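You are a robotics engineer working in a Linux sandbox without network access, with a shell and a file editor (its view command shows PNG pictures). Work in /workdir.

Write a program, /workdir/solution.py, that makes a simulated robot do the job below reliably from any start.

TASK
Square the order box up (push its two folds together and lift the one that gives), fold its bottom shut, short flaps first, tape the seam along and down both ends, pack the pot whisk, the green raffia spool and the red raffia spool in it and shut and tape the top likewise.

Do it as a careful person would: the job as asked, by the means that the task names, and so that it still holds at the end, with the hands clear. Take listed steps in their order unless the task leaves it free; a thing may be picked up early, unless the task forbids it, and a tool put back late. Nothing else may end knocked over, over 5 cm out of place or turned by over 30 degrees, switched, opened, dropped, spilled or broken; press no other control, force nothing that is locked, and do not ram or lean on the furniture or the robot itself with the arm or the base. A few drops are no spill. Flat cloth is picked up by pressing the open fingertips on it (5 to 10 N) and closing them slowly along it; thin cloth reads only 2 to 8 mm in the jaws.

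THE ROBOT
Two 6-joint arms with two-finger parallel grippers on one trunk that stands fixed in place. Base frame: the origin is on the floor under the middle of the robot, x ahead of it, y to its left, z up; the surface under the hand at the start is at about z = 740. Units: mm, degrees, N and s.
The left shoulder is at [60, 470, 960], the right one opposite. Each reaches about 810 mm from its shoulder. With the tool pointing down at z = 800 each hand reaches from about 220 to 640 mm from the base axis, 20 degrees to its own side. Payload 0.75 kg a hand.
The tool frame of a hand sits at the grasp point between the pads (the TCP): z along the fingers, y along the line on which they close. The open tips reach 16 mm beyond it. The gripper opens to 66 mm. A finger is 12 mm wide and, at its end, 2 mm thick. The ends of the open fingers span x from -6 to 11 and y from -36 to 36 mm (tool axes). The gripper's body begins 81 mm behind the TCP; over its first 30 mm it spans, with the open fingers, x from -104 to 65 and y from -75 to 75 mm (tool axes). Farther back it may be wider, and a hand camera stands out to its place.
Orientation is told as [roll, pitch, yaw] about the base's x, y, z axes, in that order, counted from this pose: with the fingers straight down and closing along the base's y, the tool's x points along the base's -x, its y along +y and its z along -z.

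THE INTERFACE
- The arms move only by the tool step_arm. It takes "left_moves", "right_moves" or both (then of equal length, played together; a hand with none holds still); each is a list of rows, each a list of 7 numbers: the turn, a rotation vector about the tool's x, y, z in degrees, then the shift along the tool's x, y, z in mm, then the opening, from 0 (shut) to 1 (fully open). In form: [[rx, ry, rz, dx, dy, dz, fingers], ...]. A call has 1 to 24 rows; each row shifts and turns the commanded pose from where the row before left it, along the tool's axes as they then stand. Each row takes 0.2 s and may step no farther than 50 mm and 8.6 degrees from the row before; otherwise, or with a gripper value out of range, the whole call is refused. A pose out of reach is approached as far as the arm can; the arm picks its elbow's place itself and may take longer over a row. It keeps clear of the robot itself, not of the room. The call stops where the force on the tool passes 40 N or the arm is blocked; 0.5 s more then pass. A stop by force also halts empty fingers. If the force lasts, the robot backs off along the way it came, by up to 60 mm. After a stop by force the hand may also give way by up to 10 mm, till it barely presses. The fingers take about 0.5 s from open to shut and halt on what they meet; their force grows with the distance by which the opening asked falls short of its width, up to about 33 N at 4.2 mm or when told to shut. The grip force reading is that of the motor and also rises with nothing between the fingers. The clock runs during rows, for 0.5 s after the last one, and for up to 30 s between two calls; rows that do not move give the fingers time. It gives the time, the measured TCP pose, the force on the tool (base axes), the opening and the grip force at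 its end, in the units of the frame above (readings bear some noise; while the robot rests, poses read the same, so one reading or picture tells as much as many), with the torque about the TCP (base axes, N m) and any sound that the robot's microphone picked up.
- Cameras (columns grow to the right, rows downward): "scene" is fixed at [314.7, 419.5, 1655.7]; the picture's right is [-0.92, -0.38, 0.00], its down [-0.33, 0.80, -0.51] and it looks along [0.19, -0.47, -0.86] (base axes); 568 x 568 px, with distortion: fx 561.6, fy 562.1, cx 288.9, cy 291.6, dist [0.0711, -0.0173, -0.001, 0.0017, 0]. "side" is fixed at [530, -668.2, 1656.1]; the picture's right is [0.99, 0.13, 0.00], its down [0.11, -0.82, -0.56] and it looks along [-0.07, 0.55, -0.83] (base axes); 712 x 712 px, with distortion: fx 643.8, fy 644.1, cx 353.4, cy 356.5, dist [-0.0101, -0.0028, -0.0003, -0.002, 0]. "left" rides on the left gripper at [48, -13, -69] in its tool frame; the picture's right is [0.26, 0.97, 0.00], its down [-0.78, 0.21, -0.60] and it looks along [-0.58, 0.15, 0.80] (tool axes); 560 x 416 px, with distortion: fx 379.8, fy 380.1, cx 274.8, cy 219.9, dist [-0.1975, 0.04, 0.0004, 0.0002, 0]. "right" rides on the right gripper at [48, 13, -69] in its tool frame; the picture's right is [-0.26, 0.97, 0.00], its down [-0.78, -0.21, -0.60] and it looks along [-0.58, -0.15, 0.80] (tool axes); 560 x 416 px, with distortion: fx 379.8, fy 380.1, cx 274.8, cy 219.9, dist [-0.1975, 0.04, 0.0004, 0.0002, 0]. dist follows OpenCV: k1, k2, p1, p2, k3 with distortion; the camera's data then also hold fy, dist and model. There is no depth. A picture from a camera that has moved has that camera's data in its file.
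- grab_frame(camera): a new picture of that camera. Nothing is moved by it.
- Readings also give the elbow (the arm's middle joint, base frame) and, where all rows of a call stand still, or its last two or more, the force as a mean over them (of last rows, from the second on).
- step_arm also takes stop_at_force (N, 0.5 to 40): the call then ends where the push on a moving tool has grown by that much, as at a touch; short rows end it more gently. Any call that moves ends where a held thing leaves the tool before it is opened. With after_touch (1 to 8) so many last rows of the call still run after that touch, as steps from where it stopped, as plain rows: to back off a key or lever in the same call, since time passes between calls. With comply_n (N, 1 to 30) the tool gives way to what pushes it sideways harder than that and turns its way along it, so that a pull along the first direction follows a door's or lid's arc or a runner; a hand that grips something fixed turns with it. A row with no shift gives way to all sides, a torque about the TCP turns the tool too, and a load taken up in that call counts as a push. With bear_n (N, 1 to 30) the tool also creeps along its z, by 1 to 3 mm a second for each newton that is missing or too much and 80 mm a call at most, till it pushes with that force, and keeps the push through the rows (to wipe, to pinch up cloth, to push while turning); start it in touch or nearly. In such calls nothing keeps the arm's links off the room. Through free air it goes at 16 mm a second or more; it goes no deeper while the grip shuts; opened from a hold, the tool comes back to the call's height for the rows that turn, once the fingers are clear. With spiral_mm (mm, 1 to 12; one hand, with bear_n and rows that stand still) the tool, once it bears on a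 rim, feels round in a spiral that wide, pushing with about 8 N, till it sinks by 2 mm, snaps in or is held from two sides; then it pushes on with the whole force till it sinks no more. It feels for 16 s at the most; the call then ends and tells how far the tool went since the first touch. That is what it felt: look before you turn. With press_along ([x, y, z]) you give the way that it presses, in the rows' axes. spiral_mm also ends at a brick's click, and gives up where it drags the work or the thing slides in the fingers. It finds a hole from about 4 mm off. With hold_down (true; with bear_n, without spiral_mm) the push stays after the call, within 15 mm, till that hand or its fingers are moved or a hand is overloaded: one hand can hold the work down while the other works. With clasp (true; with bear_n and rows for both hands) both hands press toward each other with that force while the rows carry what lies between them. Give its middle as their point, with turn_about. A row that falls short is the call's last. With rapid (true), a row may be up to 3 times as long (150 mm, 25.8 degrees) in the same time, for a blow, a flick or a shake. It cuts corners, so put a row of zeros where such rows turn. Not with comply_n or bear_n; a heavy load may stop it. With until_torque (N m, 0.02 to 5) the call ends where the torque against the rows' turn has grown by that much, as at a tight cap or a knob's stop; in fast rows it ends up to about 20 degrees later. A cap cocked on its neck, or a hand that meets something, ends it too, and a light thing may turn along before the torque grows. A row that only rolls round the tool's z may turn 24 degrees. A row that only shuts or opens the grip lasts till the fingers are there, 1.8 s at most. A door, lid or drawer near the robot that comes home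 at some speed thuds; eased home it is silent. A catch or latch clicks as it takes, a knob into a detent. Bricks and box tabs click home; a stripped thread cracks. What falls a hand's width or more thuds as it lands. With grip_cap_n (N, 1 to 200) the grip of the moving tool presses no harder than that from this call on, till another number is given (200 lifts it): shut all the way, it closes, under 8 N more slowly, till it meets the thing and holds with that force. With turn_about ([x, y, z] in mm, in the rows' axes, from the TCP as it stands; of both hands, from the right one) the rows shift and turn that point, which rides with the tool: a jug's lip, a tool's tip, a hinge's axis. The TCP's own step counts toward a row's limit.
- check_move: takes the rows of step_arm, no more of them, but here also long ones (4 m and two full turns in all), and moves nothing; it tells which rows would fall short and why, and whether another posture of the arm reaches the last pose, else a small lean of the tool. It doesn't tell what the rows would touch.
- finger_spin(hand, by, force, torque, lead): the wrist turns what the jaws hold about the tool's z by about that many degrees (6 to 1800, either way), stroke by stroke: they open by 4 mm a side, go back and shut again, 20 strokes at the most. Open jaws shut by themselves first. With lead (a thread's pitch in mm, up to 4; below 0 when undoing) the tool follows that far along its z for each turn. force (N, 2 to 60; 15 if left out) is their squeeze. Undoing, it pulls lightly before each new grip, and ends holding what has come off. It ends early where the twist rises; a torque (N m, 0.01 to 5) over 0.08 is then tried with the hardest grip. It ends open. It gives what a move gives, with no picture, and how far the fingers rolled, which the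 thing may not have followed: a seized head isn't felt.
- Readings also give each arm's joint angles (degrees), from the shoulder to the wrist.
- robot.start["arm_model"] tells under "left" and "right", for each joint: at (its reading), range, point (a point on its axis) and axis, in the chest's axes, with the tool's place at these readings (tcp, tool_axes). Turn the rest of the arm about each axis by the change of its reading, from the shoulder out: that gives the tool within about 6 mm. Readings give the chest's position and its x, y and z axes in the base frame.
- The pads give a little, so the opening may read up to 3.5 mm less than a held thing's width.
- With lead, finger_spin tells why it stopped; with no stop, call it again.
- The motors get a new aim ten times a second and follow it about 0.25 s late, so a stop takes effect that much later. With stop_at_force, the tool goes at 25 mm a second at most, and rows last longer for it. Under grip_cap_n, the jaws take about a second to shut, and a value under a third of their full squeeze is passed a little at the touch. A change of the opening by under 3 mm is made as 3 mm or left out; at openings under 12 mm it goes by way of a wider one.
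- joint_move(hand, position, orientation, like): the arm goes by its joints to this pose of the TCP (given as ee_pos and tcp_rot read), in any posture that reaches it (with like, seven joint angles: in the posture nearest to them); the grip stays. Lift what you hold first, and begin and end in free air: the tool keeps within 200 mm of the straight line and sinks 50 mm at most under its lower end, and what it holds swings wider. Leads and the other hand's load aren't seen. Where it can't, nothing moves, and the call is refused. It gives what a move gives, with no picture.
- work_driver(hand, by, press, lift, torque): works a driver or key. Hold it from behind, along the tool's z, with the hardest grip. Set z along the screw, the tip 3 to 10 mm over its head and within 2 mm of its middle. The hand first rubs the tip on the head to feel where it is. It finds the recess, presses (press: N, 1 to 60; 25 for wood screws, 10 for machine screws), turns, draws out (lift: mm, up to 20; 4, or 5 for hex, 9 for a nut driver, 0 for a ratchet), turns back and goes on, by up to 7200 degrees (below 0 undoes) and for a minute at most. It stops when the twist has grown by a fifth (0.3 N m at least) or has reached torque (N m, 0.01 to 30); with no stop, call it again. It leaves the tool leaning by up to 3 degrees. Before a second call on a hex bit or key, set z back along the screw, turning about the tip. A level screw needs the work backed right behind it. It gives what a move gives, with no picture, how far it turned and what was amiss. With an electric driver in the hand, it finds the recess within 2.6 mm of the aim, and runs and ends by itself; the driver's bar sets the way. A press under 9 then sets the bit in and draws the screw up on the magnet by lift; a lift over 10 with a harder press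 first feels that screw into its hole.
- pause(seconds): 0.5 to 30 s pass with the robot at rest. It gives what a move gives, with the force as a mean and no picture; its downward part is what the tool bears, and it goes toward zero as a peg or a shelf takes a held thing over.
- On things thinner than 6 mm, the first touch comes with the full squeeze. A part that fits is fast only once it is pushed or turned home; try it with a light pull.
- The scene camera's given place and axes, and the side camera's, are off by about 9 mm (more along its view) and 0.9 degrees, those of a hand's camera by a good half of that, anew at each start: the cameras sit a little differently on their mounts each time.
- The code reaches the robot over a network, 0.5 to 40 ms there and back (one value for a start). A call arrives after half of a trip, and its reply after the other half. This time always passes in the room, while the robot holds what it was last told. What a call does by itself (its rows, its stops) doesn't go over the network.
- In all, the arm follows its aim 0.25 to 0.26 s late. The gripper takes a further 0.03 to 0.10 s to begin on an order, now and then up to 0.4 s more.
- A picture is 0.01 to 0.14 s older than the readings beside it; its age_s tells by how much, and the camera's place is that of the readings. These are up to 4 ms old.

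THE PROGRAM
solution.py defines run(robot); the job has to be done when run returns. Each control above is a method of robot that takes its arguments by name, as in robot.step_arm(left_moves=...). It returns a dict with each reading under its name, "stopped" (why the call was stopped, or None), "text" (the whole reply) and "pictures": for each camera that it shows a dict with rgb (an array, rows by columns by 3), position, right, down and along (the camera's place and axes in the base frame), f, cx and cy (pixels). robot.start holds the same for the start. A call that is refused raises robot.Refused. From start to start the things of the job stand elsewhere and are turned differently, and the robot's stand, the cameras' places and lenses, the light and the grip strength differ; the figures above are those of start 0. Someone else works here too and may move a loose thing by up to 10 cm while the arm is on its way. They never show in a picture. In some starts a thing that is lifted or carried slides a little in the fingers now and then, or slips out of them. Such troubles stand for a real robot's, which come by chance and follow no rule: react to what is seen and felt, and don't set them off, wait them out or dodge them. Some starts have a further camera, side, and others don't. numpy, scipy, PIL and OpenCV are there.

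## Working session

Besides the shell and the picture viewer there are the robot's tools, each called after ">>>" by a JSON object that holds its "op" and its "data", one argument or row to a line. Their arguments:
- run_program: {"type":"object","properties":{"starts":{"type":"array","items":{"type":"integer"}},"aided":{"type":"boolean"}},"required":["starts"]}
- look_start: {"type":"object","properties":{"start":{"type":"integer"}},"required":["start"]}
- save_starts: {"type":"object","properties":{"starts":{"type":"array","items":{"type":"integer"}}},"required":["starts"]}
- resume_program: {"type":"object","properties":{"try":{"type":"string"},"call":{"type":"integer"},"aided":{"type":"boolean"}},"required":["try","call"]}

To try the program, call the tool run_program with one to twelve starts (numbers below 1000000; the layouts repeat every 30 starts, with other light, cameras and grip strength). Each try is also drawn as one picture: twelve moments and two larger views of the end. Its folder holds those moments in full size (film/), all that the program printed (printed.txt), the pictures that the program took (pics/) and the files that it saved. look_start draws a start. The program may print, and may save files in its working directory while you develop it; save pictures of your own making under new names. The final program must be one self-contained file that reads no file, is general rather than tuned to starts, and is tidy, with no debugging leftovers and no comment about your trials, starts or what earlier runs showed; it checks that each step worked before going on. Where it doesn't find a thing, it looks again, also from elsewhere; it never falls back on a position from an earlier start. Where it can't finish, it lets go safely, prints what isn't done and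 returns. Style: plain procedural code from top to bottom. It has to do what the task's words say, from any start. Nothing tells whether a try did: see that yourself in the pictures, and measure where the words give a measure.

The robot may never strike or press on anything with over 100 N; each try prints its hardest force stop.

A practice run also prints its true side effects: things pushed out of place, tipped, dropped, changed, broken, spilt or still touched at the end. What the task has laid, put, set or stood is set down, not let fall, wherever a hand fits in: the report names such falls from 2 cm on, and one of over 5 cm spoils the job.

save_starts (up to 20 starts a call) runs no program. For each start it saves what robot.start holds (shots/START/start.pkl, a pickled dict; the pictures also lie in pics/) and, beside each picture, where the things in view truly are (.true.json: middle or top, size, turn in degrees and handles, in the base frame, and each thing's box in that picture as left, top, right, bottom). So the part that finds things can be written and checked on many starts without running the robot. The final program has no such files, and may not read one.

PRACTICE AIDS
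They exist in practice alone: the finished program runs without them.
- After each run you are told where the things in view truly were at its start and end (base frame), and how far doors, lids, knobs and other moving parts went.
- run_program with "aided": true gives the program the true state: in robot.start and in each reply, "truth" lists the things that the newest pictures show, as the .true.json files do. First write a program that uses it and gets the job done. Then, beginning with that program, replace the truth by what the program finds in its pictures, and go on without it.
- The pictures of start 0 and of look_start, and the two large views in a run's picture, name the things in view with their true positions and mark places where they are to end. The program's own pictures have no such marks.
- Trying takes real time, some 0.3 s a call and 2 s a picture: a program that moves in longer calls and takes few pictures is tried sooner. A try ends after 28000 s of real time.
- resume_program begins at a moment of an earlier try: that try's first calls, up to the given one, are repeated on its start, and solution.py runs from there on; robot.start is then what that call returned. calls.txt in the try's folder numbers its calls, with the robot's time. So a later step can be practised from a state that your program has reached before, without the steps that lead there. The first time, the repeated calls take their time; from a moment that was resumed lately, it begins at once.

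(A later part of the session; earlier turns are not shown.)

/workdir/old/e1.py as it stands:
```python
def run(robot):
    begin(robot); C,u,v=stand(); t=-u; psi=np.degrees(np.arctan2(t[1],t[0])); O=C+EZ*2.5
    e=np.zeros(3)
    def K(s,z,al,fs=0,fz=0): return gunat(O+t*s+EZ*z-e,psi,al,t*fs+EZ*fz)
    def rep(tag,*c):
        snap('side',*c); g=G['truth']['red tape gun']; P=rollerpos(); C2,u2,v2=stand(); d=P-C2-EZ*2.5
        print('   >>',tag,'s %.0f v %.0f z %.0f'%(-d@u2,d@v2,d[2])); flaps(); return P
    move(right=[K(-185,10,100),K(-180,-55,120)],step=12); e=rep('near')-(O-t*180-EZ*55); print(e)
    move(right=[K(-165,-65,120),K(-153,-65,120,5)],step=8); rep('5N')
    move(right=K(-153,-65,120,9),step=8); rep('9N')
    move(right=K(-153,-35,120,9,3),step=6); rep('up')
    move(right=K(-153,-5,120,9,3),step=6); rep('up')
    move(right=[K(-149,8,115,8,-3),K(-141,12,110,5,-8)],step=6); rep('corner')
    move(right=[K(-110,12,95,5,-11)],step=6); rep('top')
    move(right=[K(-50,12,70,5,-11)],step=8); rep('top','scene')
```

View /workdir/v/a.png

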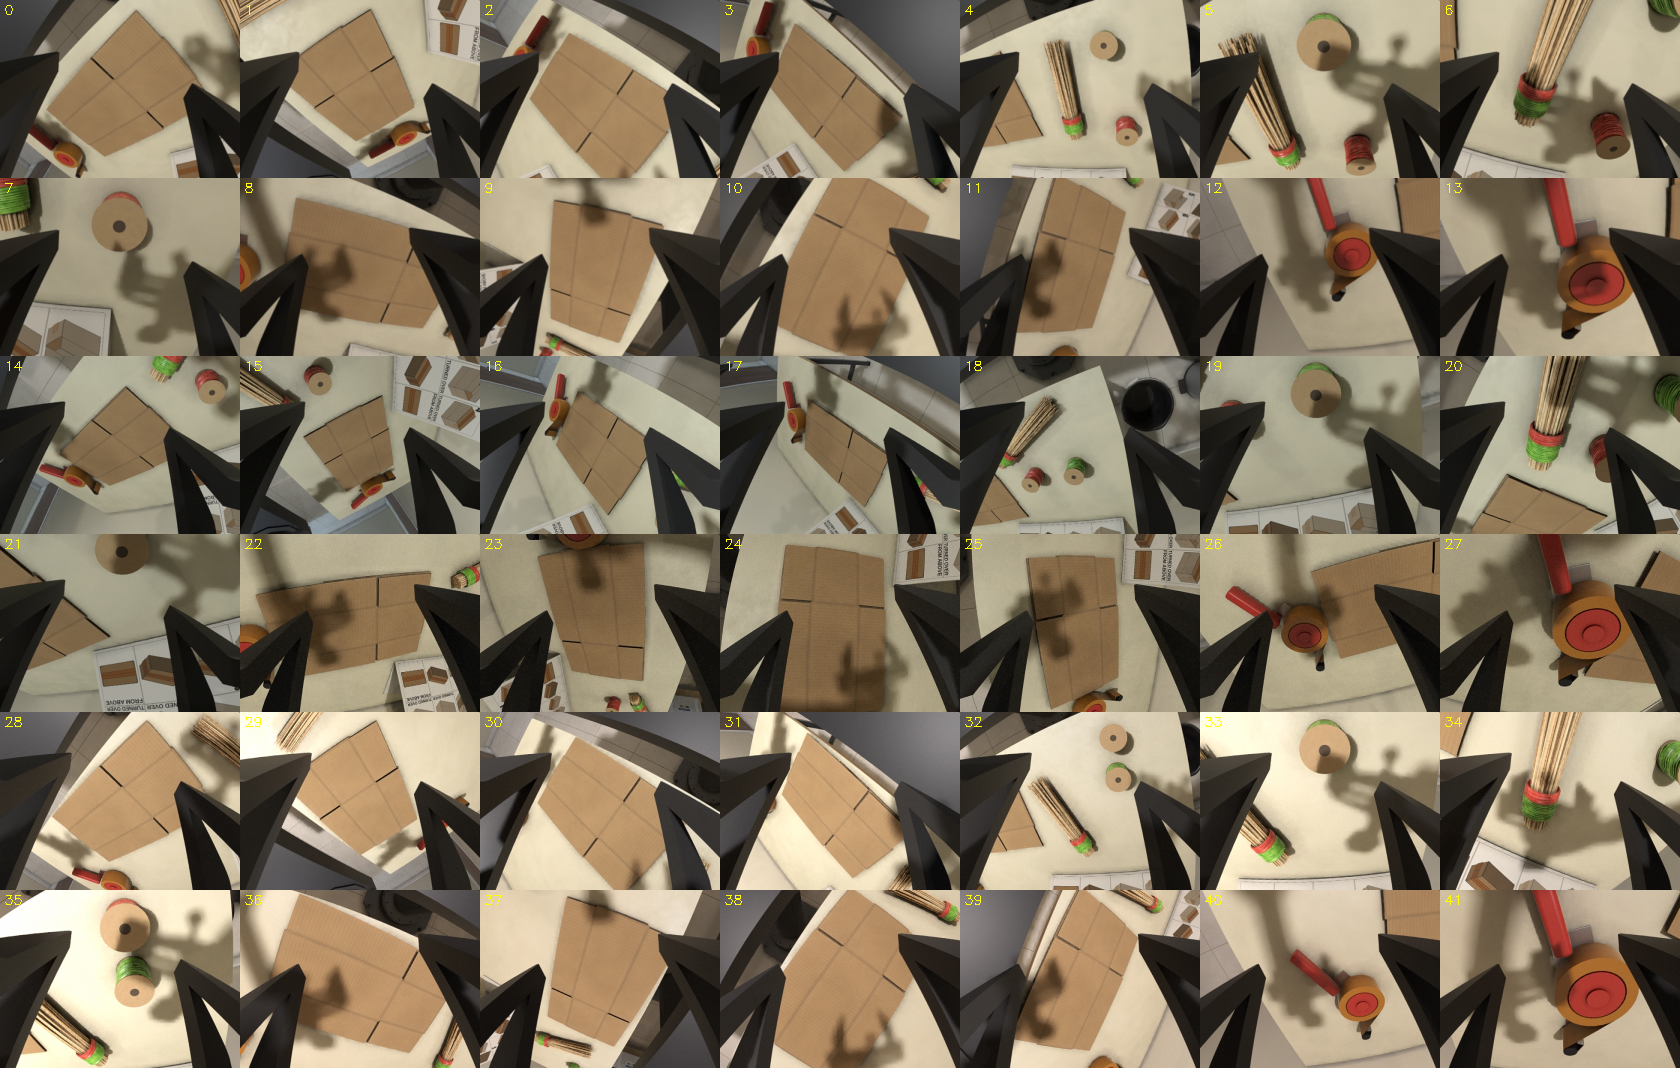

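```bash
cd /workdir && ls && cat core.py
```

```text
L
Y
Z
__pycache__
core.py
dev.py
e1.py
e2.py
lib0.py
lib1.py
lib2.py
mk
old
pics
runs
s_flaps.py
s_long.py
s_short.py
see.py
sheet.py
shots
solution.py
start0
steps.py
t1.py
t2.py
t3.py
t4.py
t5.py
t6.py
truths.py
v
"""Squares up the order box, shuts and tapes its bottom, packs it, and shuts and tapes its top.

Units are mm, degrees and N. Places are in the robot's base frame.
"""
import cv2
import numpy as np
from scipy import ndimage
from scipy.optimize import least_squares
from scipy.spatial.transform import Rotation

HANDS = ("left", "right")
X, Y, Z = np.eye(3)
ZERO = np.zeros(3)
TABLE, ALOFT = 740.0, 1065.0

# The arms: six joints each, from the shoulder to the wrist.
SHOULDER = {"left": np.array([60.0, 470, 960]), "right": np.array([60.0, -470, 960])}
MIRROR = {"left": -1, "right": 1}
LOWEST = np.array([-173, -102, 4, -173, -103, -173])
HIGHEST = np.array([173, 69, 176, 173, 124, 173])
STIFFNESS = np.array([1.2, 5.5, 5.0, 1.2, 1.7, 1.2])  # N m per degree
FASTEST = np.array([9, 7, 7, 14, 12, 14])  # degrees a row
WRIST, REACH = 199.7, 588
TIP = np.array([0, 0, 16.0])
DOWN = np.diag([-1.0, 1, -1])

arm = {}    # per hand: the pose last commanded and what it was meant to achieve
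state = {}  # the robot, its latest reply and what is known of the things


class Trouble(Exception):
    """A step could not be done."""


# ---------------------------------------------------------------- geometry

def vec(*parts):
    return np.array(parts, float)


def unit(v):
    return np.asarray(v, float) / np.linalg.norm(v)


def sin(degrees):
    return np.sin(np.radians(degrees))


def cos(degrees):
    return np.cos(np.radians(degrees))


def wrap(degrees, period=360):
    return (degrees + period / 2) % period - period / 2


def heading(degrees):
    return vec(cos(degrees), sin(degrees), 0)


def bearing(v):
    return np.degrees(np.arctan2(v[1], v[0]))


def spin(v):
    """The rotation matrix of a rotation vector."""
    return Rotation.from_rotvec(v, degrees=True).as_matrix()


def rotvec(R):
    return Rotation.from_matrix(R).as_rotvec(degrees=True)


def axes(z, x):
    """Axes with this z, and with x as near to the given one as can be."""
    z = unit(z)
    x = unit(x - z * (x @ z))
    return np.column_stack([x, np.cross(z, x), z])


def leaning(toward, degrees, x=None):
    """A tool that points down with its wrist leaning that way; its camera is on the side x."""
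    return axes(-Z * cos(degrees) - toward * sin(degrees), toward if x is None else x)


def forward(hand, q):
    """The tool's place and axes at these joint angles."""
    side = MIRROR[hand]
    R = spin(Z * side * q[0]) @ spin(Y * q[1])
    p = SHOULDER[hand] + R @ vec(60, 0, 300)
    R = R @ spin(Y * q[2])
    p = p + R[:, 2] * 300
    R = R @ spin(Z * side * q[3]) @ spin(Y * q[4]) @ spin(Z * side * q[5])
    return p + R[:, 2] * WRIST, R


def stretch(hand, p, R):
    """The distance from the shoulder to the wrist; the arm is straight at 606."""
    return np.linalg.norm(p - R[:, 2] * WRIST - SHOULDER[hand])


def eased(hand, point, R, at):
    """The pose with the tool's point `at` at `point`, leaning toward the shoulder if the reach needs that."""
    wrist, shoulder = -R @ (at + Z * WRIST), SHOULDER[hand] - point
    near, far = np.linalg.norm(wrist), np.linalg.norm(shoulder)
    if far > near + REACH:
        raise Trouble(f"{np.round(point)} is out of the {hand} hand's reach")
    if np.linalg.norm(wrist - shoulder) > REACH:
        angle = np.arccos(wrist @ shoulder / (near * far)) - np.arccos((near ** 2 + far ** 2 - REACH ** 2) / (2 * near * far))
        R = spin(unit(np.cross(wrist, shoulder)) * np.degrees(angle)) @ R
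    return point - R @ at, R


def inverse(hand, p, R, near=None):
    """The joint angles for a pose, in the posture nearest to the given one or else with the wrist bent down."""
    w = p - R[:, 2] * WRIST - SHOULDER[hand]
    far, upper, side = np.linalg.norm(w), np.hypot(60, 300), MIRROR[hand]
    far = min(far, 604)
    slope = np.degrees(np.arctan2(np.hypot(w[0], w[1]), w[2]))
    lift = slope - np.degrees(np.arccos((upper ** 2 + far ** 2 - 9e4) / (2 * upper * far))) - 11.31
    fore = slope + np.degrees(np.arccos((9e4 + far ** 2 - upper ** 2) / (600 * far)))
    M = (spin(Z * bearing(w)) @ spin(Y * fore)).T @ R
    roll, twist = bearing(M[:, 2]), bearing((-M[2, 0], M[2, 1]))
    bend = np.degrees(np.arccos(np.clip(M[2, 2], -1, 1)))
    both = [vec(side * bearing(w), lift, fore - lift, side * wrap(roll + flip), bend * cos(flip),
                side * wrap(twist + flip)) for flip in (0, 180)]
    if near is None:
        return both[int(abs(both[0][3]) > 140)]
    return min(both, key=lambda q: np.abs(q - near)[3:].sum())


def jacobian(hand, q):
    p, R = forward(hand, q)
    moved = [forward(hand, q + step) for step in np.eye(6) * 0.01]
    return np.array([np.r_[(p2 - p) / 1000, np.radians(rotvec(R2 @ R.T))] for p2, R2 in moved]).T / np.radians(0.01)


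# ---------------------------------------------------------------- moving soft arms

def call(control, **arguments):
    reply = getattr(state["robot"], control)(**arguments)
    if "time_s" in reply:
        state["reply"] = reply
    state["heard"] += [line[6:].strip() for line in reply["text"].splitlines() if line.startswith("heard:")]
    return reply


def pose(hand):
    """The tool's measured place and axes."""
    reply = state["reply"]
    return vec(*reply[hand + "_ee_pos"]), Rotation.from_euler("xyz", reply[hand + "_tcp_rot"], True).as_matrix() @ DOWN


def fingertip(hand):
    p, R = pose(hand)
    return p + R @ TIP


def gap(hand):
    return state["reply"][hand + "_grip_width"]


def joints(hand):
    return inverse(hand, *pose(hand), np.delete(state["reply"][hand + "_joint angles"], 2))


def aim(point, R, push=ZERO, at=TIP, grip=None, loads=()):
    """A waypoint: the tool's point `at` is at `point` and pushes with `push`, while it also bears `loads`."""
    wrench = sum(np.r_[force, np.cross(R @ where / 1000, force)] for force, where in ((push, at), *loads))
    return {"point": point, "R": R, "at": at, "wrench": wrench, "grip": grip}


def aimed(hand, shift=ZERO, grip=None):
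    """A waypoint, without any push, where the hand is now meant to be or that far from there."""
    p, R = forward(hand, arm[hand]["q"])
    return aim(p + R @ TIP + shift, R, grip=grip)


def above(way, height=ALOFT):
    """The waypoint without its push, and raised to that height."""
    return {**way, "point": vec(*way["point"][:2], max(height, way["point"][2])), "wrench": np.zeros(6)}


def forget(hand):
    """Takes the measured pose for the commanded one, as the robot does after a stop."""
    arm[hand].update(sent=pose(hand), q=joints(hand), wrench=np.zeros(6), slip=np.zeros(6))


def command(hand, q, wrench, slip):
    """The pose to ask for, so that the joints reach q against their friction and a load."""
    p, R = forward(hand, q)
    out = np.hypot(*(p - R[:, 2] * WRIST - SHOULDER[hand])[:2]) / 1000
    lead = vec(0.08, 0.3 + 0.62 * out, 0.43, 0.18, 0.23, 0.16) * slip + vec(0, 0.35 - 1.3 * out, 0, 0, 0, 0)
    return forward(hand, q + lead + arm[hand]["trim"] + jacobian(hand, q).T @ wrench / STIFFNESS)


def leg(hand, start, goal, count):
    """That many rows from one state of an arm straight to a waypoint."""
    (p, R), at = forward(hand, start["q"]), goal["at"]
    p_end, R_end = eased(hand, goal["point"], goal["R"], at)
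    swing, turn = inverse(hand, p_end, R_end) - start["q"], rotvec(R.T @ R_end)
    rows = [start]
    for part in np.arange(1, count + 1) / count:
        last, rough = rows[-1], start["q"] + swing * part
        turned = forward(hand, rough)[1] if np.abs(swing[3:]).max() > 80 else R @ spin(turn * part)
        q = inverse(hand, *eased(hand, (p + R @ at) * (1 - part) + goal["point"] * part, turned, at), rough)
        q = np.clip(q, LOWEST, HIGHEST)
        wrench = start["wrench"] + (goal["wrench"] - start["wrench"]) * part
        slip = np.clip(last["slip"] + (q - last["q"]) * 4, -1, 1)
        grip = last["grip"] if goal["grip"] is None else goal["grip"]
        rows.append({"q": q, "wrench": wrench, "slip": slip, "grip": grip, "sent": command(hand, q, wrench, slip)})
    return rows[1:]


def steps(start, rows):
    """The rows as step_arm takes them."""
    out = []
    for before, row in zip([start] + rows, rows):
        (p, R), (p2, R2) = before["sent"], row["sent"]
        out.append([float(value) for value in (*rotvec(R.T @ R2), *(R.T @ (p2 - p)), row["grip"])])
    return out


def play(plan, **options):
    """Sends planned rows. False if the robot stopped on the way."""
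    for first in range(0, len(next(iter(plan.values()))), 24):
        part = {hand: rows[first:first + 24] for hand, rows in plan.items()}
        reply = call("step_arm", **{hand + "_moves": steps(arm[hand], rows) for hand, rows in part.items()}, **options)
        for hand, rows in part.items():
            arm[hand].update(rows[-1])
        if reply["stopped"]:
            for hand in HANDS:
                forget(hand)
            return False
    return True


def move(step=30, turn=7, **ways):
    """Takes one hand or both through their waypoints together, `step` mm and `turn` degrees a row at most."""
    ways = {hand: way if isinstance(way, list) else [way] for hand, way in ways.items()}
    plan = {hand: [arm[hand]] for hand in ways}
    for index in range(max(map(len, ways.values()))):
        goals = {hand: way[min(index, len(way) - 1)] for hand, way in ways.items()}
        count = 2
        for _ in range(8):
            legs = {hand: leg(hand, plan[hand][-1], goals[hand], count) for hand in ways}
            rows = np.array([steps(plan[hand][-1], legs[hand]) for hand in ways])
            turns, shifts = np.linalg.norm(rows[..., :3], axis=2), np.linalg.norm(rows[..., 3:6], axis=2)
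            bends = np.abs(np.diff([[row["q"] for row in plan[hand][-1:] + legs[hand]] for hand in ways], axis=1))
            excess = max(turns.max() / 8.4, shifts.max() / 48, turns[:, -1].max() / turn, shifts[:, -1].max() / step,
                         (bends.max(axis=(0, 1)) / FASTEST).max())
            if excess <= 1:
                break
            count = min(int(count * excess) + 1, 120)
        else:
            raise Trouble("no smooth way for the arm")
        for hand in ways:
            plan[hand] += legs[hand]
    return play({hand: rows[1:] for hand, rows in plan.items()})


def fingers(grip_cap_n=None, **openings):
    """Sets the opening of one hand or both, in mm, and waits for the fingers."""
    return play({hand: [{**arm[hand], "grip": min(width / 66, 1.0)}] for hand, width in openings.items()},
                **({"grip_cap_n": grip_cap_n} if grip_cap_n else {}))


def settle(*hands):
    """In free air, trims the command till the hands are read where they are meant to be."""
    for _ in range(3):
        plan = {}
        for hand in hands:
            own = arm[hand]
            miss = own["q"] - joints(hand)
            if np.linalg.norm(forward(hand, own["q"])[0] - pose(hand)[0]) > 2 and np.abs(miss).max() < 4:
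                own["trim"] = np.clip(own["trim"] + np.clip(miss, -1.2, 1.2), -2.5, 2.5)
                slip = np.clip(own["slip"] + miss * 4, -1, 1)
                plan[hand] = [{"slip": slip, "grip": own["grip"], "sent": command(hand, own["q"], own["wrench"], slip)}]
        if not plan:
            return
        play(plan)


def wake(robot):
    """Gives each arm a known command, a little above where it stands."""
    state.update(robot=robot, reply=robot.start, heard=[])
    for hand in HANDS:
        p, R = pose(hand)
        p = p + Z * 25
        call("joint_move", hand=hand, position=p.tolist(), like=state["reply"][hand + "_joint angles"],
             orientation=Rotation.from_matrix(R @ DOWN).as_euler("xyz", True).tolist())
        arm[hand] = {"grip": 1.0, "trim": np.zeros(6)}
        forget(hand)
        arm[hand]["sent"] = (p, R)
```

```bash
cd /workdir && cat see.py dev.py && cat steps.py && cat e1.py e2.py
```

```text
# ---------------------------------------------------------------- seeing

def gaze(hand, eye, target, roll=0):
    """A waypoint that puts the hand's camera at `eye` and has it look at `target`."""
    along = unit(target - eye)
    R = spin(along * roll) @ axes(along, -Z) @ axes(vec(-0.58, -0.15 * MIRROR[hand], 0.8), X).T
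    return aim(eye, R, at=vec(48, 13 * MIRROR[hand], -69), grip=1)


def viewpoint(hand, target, back, aside, height, roll):
    """A view of the target from that far back toward the hand's shoulder and that far to the side."""
    out = (target - SHOULDER[hand])[:2]
    radius = np.clip(np.linalg.norm(out) - back, 260, 500)
    eye = SHOULDER[hand] + heading(bearing(out) + np.degrees(aside * MIRROR[hand] / radius)) * radius
    return gaze(hand, vec(*eye[:2], height), target, roll * MIRROR[hand])


def parked(hand):
    return aim(vec(210, -430 * MIRROR[hand], ALOFT), leaning(-X, 0, vec(-1, MIRROR[hand], 0)), grip=1)
# ---- dev only
import os, pickle, glob, sys
np.set_printoptions(precision=0, suppress=True, linewidth=200, formatter={'float':lambda x:'%.0f'%x})
_log=open('log.txt','w') if 'runs' in os.getcwd() else None
_print=print
def print(*a):
    if _log: _log.write(' '.join(str(x) for x in a)+'\n'); _log.flush()
    else: _print(*a)
TR={}; D={'n':0}
_call=call
def note(r):
    for t in r.get('truth') or []: TR[t['name'].replace('order box ','')]=t
def call(control,**kw):
    r=_call(control,**kw); D['n']+=1; note(r)
    odd=[l for l in r['text'].split('\n') if not any(l.startswith(k) for k in('time_s','left_','right_','chest')) and 'joints allow' not in l and 'stops so far' not in l and l.strip()]
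    if odd and control!='grab_frame': print('   #%d'%D['n'],' | '.join(odd)[:150])
    if control=='step_arm' and (D.get('verbose') or r['stopped']):
        for h in HANDS:
            if h+'_moves' in kw: m=np.array(kw[h+'_moves']); print('     #%d %s rows %d sum'%(D['n'],h[0],len(m)),pose(h)[1]@m[:,3:6].sum(0),'first',pose(h)[1]@m[0,3:6],'tip',fingertip(h),'F',vec(*r[h+'_force']),'trim',arm[h]['trim']*10,'slip',arm[h]['slip']*10)
    if control=='grab_frame' and r.get('truth'):
        os.makedirs('data',exist_ok=True); c=r['pictures'][kw['camera']]
        pickle.dump({'cam':c,'truth':dict(TR),'pose':{h:pose(h) for h in HANDS},'q':{h:joints(h) for h in HANDS},'tag':D.get('tag'),'name':kw['camera'],'state':{k:v for k,v in state.items() if k not in('robot','reply')}},open('data/%03d_%s.pkl'%(D['n'],kw['camera']),'wb'))
    return r
def snap(*cams):
    return [call('grab_frame',camera=c)['pictures'][c] for c in cams if c in state['robot'].start['pictures'] or c!='side']
def mark(tag):
    r=state['reply']; os.makedirs('state',exist_ok=True); D['tag']=tag
    pickle.dump({'key':r['right_ee_pos']+r['left_ee_pos'],'arm':arm,'D':D,'TR':TR,'state':{k:v for k,v in state.items() if k not in('robot','reply')}},open('state/%.1f.pkl'%r['time_s'],'wb'))
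    print('== MARK',tag,'call',D['n'],'t',r['time_s'])
def begin(robot):
    if robot.start['time_s']==0: note(robot.start); wake(robot); return None
    t=robot.start['time_s']; key=np.array(robot.start['right_ee_pos']+robot.start['left_ee_pos']); best=None
    for f in sorted(glob.glob('/workdir/runs/*/state/*.pkl')):
        d=abs(float(os.path.basename(f)[:-4])-t)
        if d<4:
            s=pickle.load(open(f,'rb')); e=np.abs(np.array(s['key'])-key).max()+d
            if 'arm' in s and e<16 and (best is None or e<=best[0]): best=(e,f,s)
    if not best: print('NO STATE'); raise SystemExit
    s=best[2]; arm.update(s['arm']); state.update(s['state'],robot=robot,reply=robot.start); D.update(s['D']); TR.update(s['TR']); note(robot.start)
    print('resumed',best[1][14:],D['tag'],'%.1f'%best[0]); return D['tag']
def err(tag='',*hs):
    print('#%d'%D['n'],tag,' | '.join('%s e%s F%s w%.0f q%s'%(h[0],pose(h)[0]-forward(h,arm[h]['q'])[0],np.array(state['reply'][h+'_force']),gap(h),joints(h)) for h in hs or HANDS))
def tbox():
    """true box: middle of the walls, u (left to right), w (toward the bottom flaps), theta"""
    b=TR['order box']; c=np.array(b['centre']); f=TR['front bottom flap']
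    piv=lambda n:np.array(TR[n]['pivot'])
    u=heading(b['yaw']); w=unit(piv('front bottom flap')-c); w=unit(w-u*(w@u)); n=np.cross(w,u); th=TR['left wall']['now']
    return c+73.25*(u*cos(th)+n*sin(th)),u,w,th
def tell(tag='',cams=('scene',)):
    snap(*cams); f=lambda n:'%d'%TR[n]['now'] if n in TR else '?'; C,u,w,th=tbox()
    print('  #%d'%D['n'],tag,'C',C,'yaw %.0f'%bearing(u),'w',w*100,'th %.0f'%th,'bot',*[f(n+' bottom flap') for n in('left','right','front','back')],'top',*[f(n+' top flap') for n in('left','right','front','back')])
def stages(robot,table,stop=None):
    tag=begin(robot); names=[n for n,_ in table]
    for n,f in table[names.index(tag)+1 if tag else 0:]:
        f(); mark(n)
        if n==stop: break


def gunrep(tag='',cams=('scene','side')):
    TR.pop('red tape gun',0); tell(tag,cams); g=TR.get('red tape gun'); err(' ','right'); 
    if not g: return
    c=np.array(g['centre']); h=np.array(g['handles'][0]); p,R0=pose('right')
    def res(x):
        R=spin(x)
        return np.r_[(c+R@vec(-93.4,-17,0)-h),(np.degrees(np.arccos(R[2,2]))-g['tilt']),0.1*(R[:,1]+R0[:,1])*57,wrap(bearing(R[:,0])-g['yaw'])*np.hypot(R[0,0],R[1,0])]
    Rg=spin(least_squares(res,rotvec(R0@spin(Y*-50)@np.diag([1.,-1,-1]))).x); C,u,w,th=tbox(); d=c+Rg@ROLLER-C-Z*63
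    D.setdefault('gd',[]).append((tag,joints('right'),arm['right']['slip'],arm['right']['wrench'],g,Rg,gap('right'))); pickle.dump(D['gd'],open('gd.pkl','wb'))
    print('      roller uvz',vec(d@u,d@np.cross(Z,u),d[2]),'rel',-rotvec(R0.T@Rg@np.diag([1.,-1,-1])),'pinch',Rg.T@(p-c),'c',Rg[:,2]*100)
    return vec(d@u,d@np.cross(Z,u),d[2]),-rotvec(R0.T@Rg@np.diag([1.,-1,-1]))[1]

# ---------------------------------------------------------------- the steps

def push_folds(c, u, height, force):
    """Pushes the folds of the flat box together on their hinge lines and lifts the right one.

    Returns what the further lifting needs, or None if the fold did not give."""
    v = np.cross(Z, u)
    left, right = c - u * 152 - v * 10, c + u * 312 - v * 10
    brace, lifter, edge = leaning(-u, 17, -u), leaning(u, 15, -v), vec(0, -33, 16)
    move(left=aim(left + Z * 90, brace, grip=0), right=aim(right + Z * 90, lifter, at=edge, grip=1))
    move(left=aim(left + Z * 20, brace), right=aim(right + Z * 20, lifter, at=edge), step=14)
    settle(*HANDS)
    move(left=aim(left - Z * 5, brace), right=aim(right - Z * 5, lifter, at=edge), step=6)
    left[2], right[2] = fingertip("left")[2], spot("right", edge)[2] + height
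    move(left=aim(left + u * 3, brace, -Z * 2), right=aim(right - u * 4, lifter, at=edge), step=6)
    settle("right")
    move(left=[aim(left + u * 8, brace, u * push * 0.8 - Z * (2 + push / 3)) for push in (0, 5, 13)],
         right=[aim(right - u * 20, lifter, -u * push, at=edge) for push in (0, 5, 13)], step=7)
    left, crease = fingertip("left"), spot("right", edge) - u * 150 - Z * 5
    err('contact %.0f'%((crease - left) @ u))

    def folds(angle, inward, down, lean=17, below=0):
        fold = crease + (u * cos(angle) + Z * sin(angle)) * 150 - Z * below
        return (aim(left, leaning(-u, lean, -u), u * inward * 0.8 - Z * 6), aim(fold, lifter, -u * inward - Z * down, at=edge))

    both([folds(8, 13, -1), folds(8, force, 0), folds(10, force, 0)], step=5)
    call("pause", seconds=0.5)
    both([folds(20, force - 3, 2), folds(34, 13, 2)], step=7)
    apart = np.linalg.norm(spot("right", edge) - fingertip("left")) - np.linalg.norm(crease + u * 150 + Z * 5 - left)
    tell('34 apart %.0f'%apart); err()
    both([folds(*a) for a in [(50, 10, 3, 19, 0), (62, 8, 4, 27, 0), (75, 7, 6, 35, 0), (86, 5, 9, 39, 0)]], step=8); tell(86); err()
    move(left=[aim(left - u * 25 + Z * 25, leaning(-u, 39, -u)), aim(left - u * 110 + Z * 150, leaning(-u, 30, -u))]); tell('left off')
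    move(right=[folds(*a)[1] for a in [(100, 2, 10), (115, 1, 8), (130, 0, 7), (137, 0, 7)]], step=8)
    call('pause',seconds=6); tell('held'); err('', 'right')
    move(right=[folds(a, 0, 0, below=b)[1] for a, b in ((125, -8), (105, -14), (90, -25), (90, -70))], step=12); tell('free')


def stand_up(C, u, C2, u2):
    """Takes the lying box by its upper near flap and stands it on its far end, with its middle at C2."""
    def hold(crease, u, lean, back=0, grip=None):
        R = spin(u * lean) @ leaning(u, 0)
        return aim(crease + spin(u * lean) @ Z * (32 + back), R, Z * 1.5 * (grip is None), grip=grip)
    v, v2 = np.cross(Z, u), np.cross(Z, u2)
    crease, end = C - v * 61 + Z * 75, C2 + v2 * 75 + Z * 61
    move(right=hold(crease + Z * 70 - v * 70, u, 55, grip=1))
    move(right=hold(crease - Z * 14 - v * 70, u, 65, grip=1), step=20); settle('right'); err('before','right'); tell(cams=('scene','right'))
    move(right=[hold(crease - Z * 14, u, 65, grip=1), hold(crease, u, 65, grip=1)], step=12); tell()
    fingers(right=0); err('pinched','right'); tell()
    top = vec(375, -175, TABLE + 272)
    mid = unit(u + u2)
    for p,uu,lean in ((crease + (top - crease) * vec(0.3, 0.3, 0.6), u, 45), (top, mid, 22), (top, u2, 3), (end + Z * 22, u2, 3)):
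        move(right=hold(p, uu, lean), step=20); err(lean,'right'); tell()
    move(right=hold(end + Z * 2, u2, 3), step=10); err('down','right'); tell()
    fingers(right=66); tell('open')
    move(right=above(aimed('right'))); tell('off',('scene','side'))


def seat(H, u, corner, H2, u2):
    """Pinches both short flaps of the upright box, squares it and puts the middle H of its opening at H2."""
    def pinch(H, u, corner, high, grip=None, lean=14):
        across = spin(Z * corner) @ u
        out = np.cross(across, Z)
        return [aim(H + side * u * 137 + (Z * cos(lean) + side * out * sin(lean)) * 28 + Z * high,
                    leaning(side * out, lean, -across), grip=grip) for side in (-1, 1)]
    hover(pinch(H, u, corner, 0, 1)); settle(*HANDS); err('above'); tell()
    both([pinch(H, u, corner, 0)], step=15); settle(*HANDS)
    fingers(left=0, right=0); err('pinched'); tell()
    both([pinch(H2, u2, 100, 3)], step=10, turn=4); err('seated'); tell()
    both([pinch(H2, u2, 91, 0)], step=10, turn=4); err('seated'); tell()
    fingers(left=66, right=66); tell('open')
    rise(); tell('off')


def fold_shorts(H, u):
    """Folds both short flaps in at once, so far beyond level that they spring back no higher."""
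    v = np.cross(Z, u)

    def tips(inward, high, lean=12, push=ZERO[:2]):
        return [aim(H + side * u * (137 - inward) + v * 12 + Z * high, spin(-u * 6) @ leaning(side * u, lean, -v),
                    -side * u * push[0] - Z * push[1], grip=0) for side in (-1, 1)]

    def arc(angle, radius, push, lean):
        return tips(radius * sin(angle) - 3 * cos(angle), radius * cos(angle) + 3 * sin(angle), lean, push * vec(cos(angle), sin(angle)))
    hover(tips(-40, 0, 20)); both([tips(-28, 56, 20)], step=20); settle(*HANDS); err('beside'); tell()
    for a in ((0, 56, 2, 18), (25, 56, 5, 16), (50, 56, 4, 16), (75, 54, 4, 16), (100, 50, 4, 14), (125, 46, 5, 10), (145, 43, 6, 5), (160, 42, 9, 0)):
        both([arc(*a)], step=10)
        if a[0] in (160,): err(a[0]); tell()
    call("pause", seconds=5)
    both([tips(40, -20, 10), tips(40, 30, 15), tips(0, 100, 25)], step=15); tell('free')


def fold_longs(H, u):
    """Folds both long flaps in; the left hand's open fingers stay on them, one on each."""
    v = np.cross(Z, u)
    holder, helper = leaning(-u, 33), leaning(unit(u * 0.4 - v), 42)

    def touch(angle, out):
        return 73 - 58 * sin(angle) + 3 * cos(angle) + out, 58 * cos(angle) + 3 * sin(angle)

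    def far(angle, push, out=0):
        across, high = touch(angle, out)
        if across > 33:
            return aim(H - u * 55 + v * across + Z * high, holder, -push * (v * cos(angle) + Z * sin(angle)), TIP + holder.T @ v * 33, 1)
        return aim(H - u * 55 + Z * (40 * cos(angle) / sin(angle) + 2), holder, -2 * push * sin(angle) * Z, grip=1)

    def near(angle, push, out=0):
        across, high = touch(angle, out)
        return aim(H - u * 65 - v * across + Z * high, helper, push * (v * cos(angle) - Z * sin(angle)), grip=0)
    hover((far(0, 0, 18), near(0, 0, 28))); settle(*HANDS); tell('hover',('scene','left','right'))
    both([(far(0, 0, 18), near(0, 0, 28))], step=20); settle(*HANDS); err('beside'); tell()
    for a, b, push in ((0, 0, 3), (15, 25, 8), (35, 50, 8), (52, 68, 7), (65, 75, 7)):
        both([(far(a, push), near(b, push))], step=8); err(a); tell()
    move(right=[near(60, 0, 20), above(near(60, 0, 90))])
    move(left=far(90, 9), step=6); err('held'); tell()


ROLLER, PINCH, GUN_MIDDLE = vec(142, -52, 0), vec(-57, -17, 0), vec(20, -8, 0)
GRASP, SWING = vec(0, 0, -8), 50


def raised_handle(g, a, dip):
    """A waypoint for the hand on the gun's handle, with the gun tipped that far about its nose."""
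    nose = g + spin(Z * bearing(a)) @ vec(153, PINCH[1], -29)
    point = nose + spin(np.cross(Z, a) * dip) @ (a * (PINCH[0] - 153) + Z * 29)
    skew = wrap(180 + bearing(g + a * PINCH[0] - SHOULDER["right"]) - bearing(a))
    return aim(point, spin(Z * (skew - np.clip(skew, -166, 166))) @ leaning(a, 0), Z * 2.5 * (dip > 0), GRASP)


def take_gun(g, a):
    """Takes the tape gun by its handle. In a light grip it swings nose down, along the fingers."""
    start = raised_handle(g, a, 0)
    move(right={**above(start, 860), "grip": 1}); settle("right"); tell('over',('right',))
    move(right=start, step=15); settle("right")
    fingers(right=0, grip_cap_n=10); err('gun','right')
    move(right=[raised_handle(g, a, dip) for dip in (10, 25, 40, SWING)], step=15); gunrep('tipped',('side','scene'))
    fingers(right=0, grip_cap_n=200); call("pause", seconds=0.5)
    place = aim(vec(420, -500, 1020), start["R"], Z * 4.5, GRASP)
    move(right=[above(aimed("right"), 980), place, {**place, "R": leaning(-X, 0)}]); gunrep('turned')


def gun_at(point, u, pitch, push=ZERO):
    """A waypoint for the right hand with the gun's roller at this point and the gun upright along u."""
    Rg = spin(Z * bearing(u)) @ spin(Y * pitch) @ spin(X * 90)
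    grasp = np.diag([1.0, -1, -1]) @ spin(Y * state["swing"])
    return aim(point, Rg @ grasp, push, GRASP + grasp.T @ (ROLLER - PINCH), loads=[(Z * 4.5, grasp.T @ (GUN_MIDDLE - PINCH))])


def tape(H, u):
    """Runs one strip of tape up the right wall, along the seam and down the left wall, and tears it off."""
    v = np.cross(Z, u)

    off = ZERO.copy()
    def roll(along, high, pitch, inward=0, down=0):
        return gun_at(H + u * along + Z * (high + 2.5) - off, u, pitch, -u * inward - Z * down)
    for _ in range(2):
        move(right=roll(200, 20, 100)); settle("right"); d,rel=gunrep('ready',('scene','left','side','right'))
        if _==0: state['swing']=rel
    off+=u*(d[0]-200)+v*d[1]+Z*(d[2]-20); print('off',off)
    move(right=[roll(195, -20, 125), roll(180, -62, 142)], step=15); settle("right"); gunrep('near',('scene','left','side','right'))
    move(right=[roll(160, -62, 142), roll(153, -62, 142, 10)], step=7); gunrep('wall')
    move(right=roll(153, -5, 142, 10, -2), step=7); gunrep('up')
    move(right=[roll(150, 7, 130, 8, 5), roll(141, 12, 110, 4, 10), roll(115, 12, 92, 3, 11)], step=7, turn=4); gunrep('corner',('scene','left','side'))
    move(right=roll(25, 12, 88, 3, 11), step=9); gunrep('top',('scene','left','side'))
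    side = leaning(unit(v - u * 0.6), 45)
    spot = H - u * 30 + v * 58 + Z * 2
    move(left=[aimed("left", Z * 30), aim(spot + Z * 35, side, grip=0), aim(spot, side), aim(spot, side, -Z * 20)], step=12); err('side'); tell()
    move(right=roll(-120, 12, 75, 3, 11), step=9); gunrep('end')
    move(right=[roll(-141, 12, 62, 0, 10), roll(-150, 7, 42, -7, 8), roll(-153, -5, 25, -10, 3)], step=7, turn=4); gunrep('round')
    move(right=roll(-153, -64, 22, -10, 3), step=7); gunrep('down')
    move(right=[roll(-175, -64, 30), roll(-215, -20, 55)], step=10); gunrep('off')
    move(right=roll(-215, 80, 85), step=10); gunrep('cut')
    rise("left"); tell()


def spot(hand, at):
    p, R = pose(hand)
    return p + R @ at


def both(pairs, **options):
    return move(left=[pair[0] for pair in pairs], right=[pair[1] for pair in pairs], **options)



def rise(*hands):
    """Lifts the hands straight up, clear of everything."""
    return move(**{hand: above(aimed(hand)) for hand in hands or HANDS})


def hover(pair):
    """Takes both hands up and over to above their waypoints."""
    return move(**{hand: [above(aimed(hand)), above(way)] for hand, way in zip(HANDS, pair)})

CLOSE=vec(385,-150,0); CU=heading(-48.5)
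def sq():
    b=TR['order box']; c=np.array(b['centre']); c[2]=740; push_folds(c,heading(b['yaw']),8.7,22)
def up():
    C,u,w,th=tbox(); stand_up(C,u,CLOSE+Z*875,CU)
def se():
    C,u,w,th=tbox(); seat(C+Z*57,u,th,CLOSE+Z*933,CU)
def sh():
    C,u,w,th=tbox(); fold_shorts(C+Z*57,u)
def lo():
    C,u,w,th=tbox(); fold_longs(C+Z*61,u)
def gu():
    move(right=[above(aimed('right')),aim(vec(380,-540,1000),leaning(-X,0),grip=1)]); snap('right','scene','side'); g=TR['red tape gun']; print(g)
    a=heading(g['yaw']); c=np.array(g['centre']); move(right=aim(c+spin(Z*g['yaw'])@PINCH+Z*100,leaning(-a,0))); snap('right'); state['gun']=(c,a)
    take_gun(c,a); state['swing']=40
def ta():
    C,u,w,th=tbox(); tape(C+Z*61,u)
def run(robot):
    stages(robot,[('square',sq),('up',up),('seat',se),('shorts',sh),('longs',lo),('gun',gu),('tape',ta)])

def run(robot):
    begin(robot); move(left=parked('left'),right=parked('right')); D['tag']='park'; snap('scene','side')
    b=TR['order box']; B=np.array(b['centre'])+heading(b['yaw'])*75
    for h in HANDS:
        D['tag']='cal'
        for v in ((300,0,1100,0),(150,-200,1130,-50),(80,0,1140,80),(150,200,1130,50)):
            move(**{h:viewpoint(h,B,*v)}); snap(h); err('',h)
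        if h=='left':
            D['tag']='goods'; move(left=viewpoint(h,vec(450,170,760),200,0,1120,0)); snap(h)
            for n in ('green raffia spool','pot whisk','red raffia spool'):
                c=np.array(TR[n]['centre']); D['tag']=n
                x=unit((SHOULDER[h]-c)*[1,1,0]) if 'spool' in n else heading(TR[n]['yaw']+90)
                x*=np.sign(x@(SHOULDER[h]-c)); move(left=aim(vec(*c[:2],880),leaning(x,0),grip=1)); snap(h)
            move(left=above(aimed(h)))
        else:
            D['tag']='gun'; move(right=aim(vec(380,-540,1000),leaning(-X,0),grip=1)); snap('right','side'); g=TR.get('red tape gun')
            if g: move(right=aim(np.array(g['centre'])+spin(Z*g['yaw'])@PINCH+Z*110,leaning(-heading(g['yaw']),0))); snap('right')
        move(**{h:parked(h)})
```

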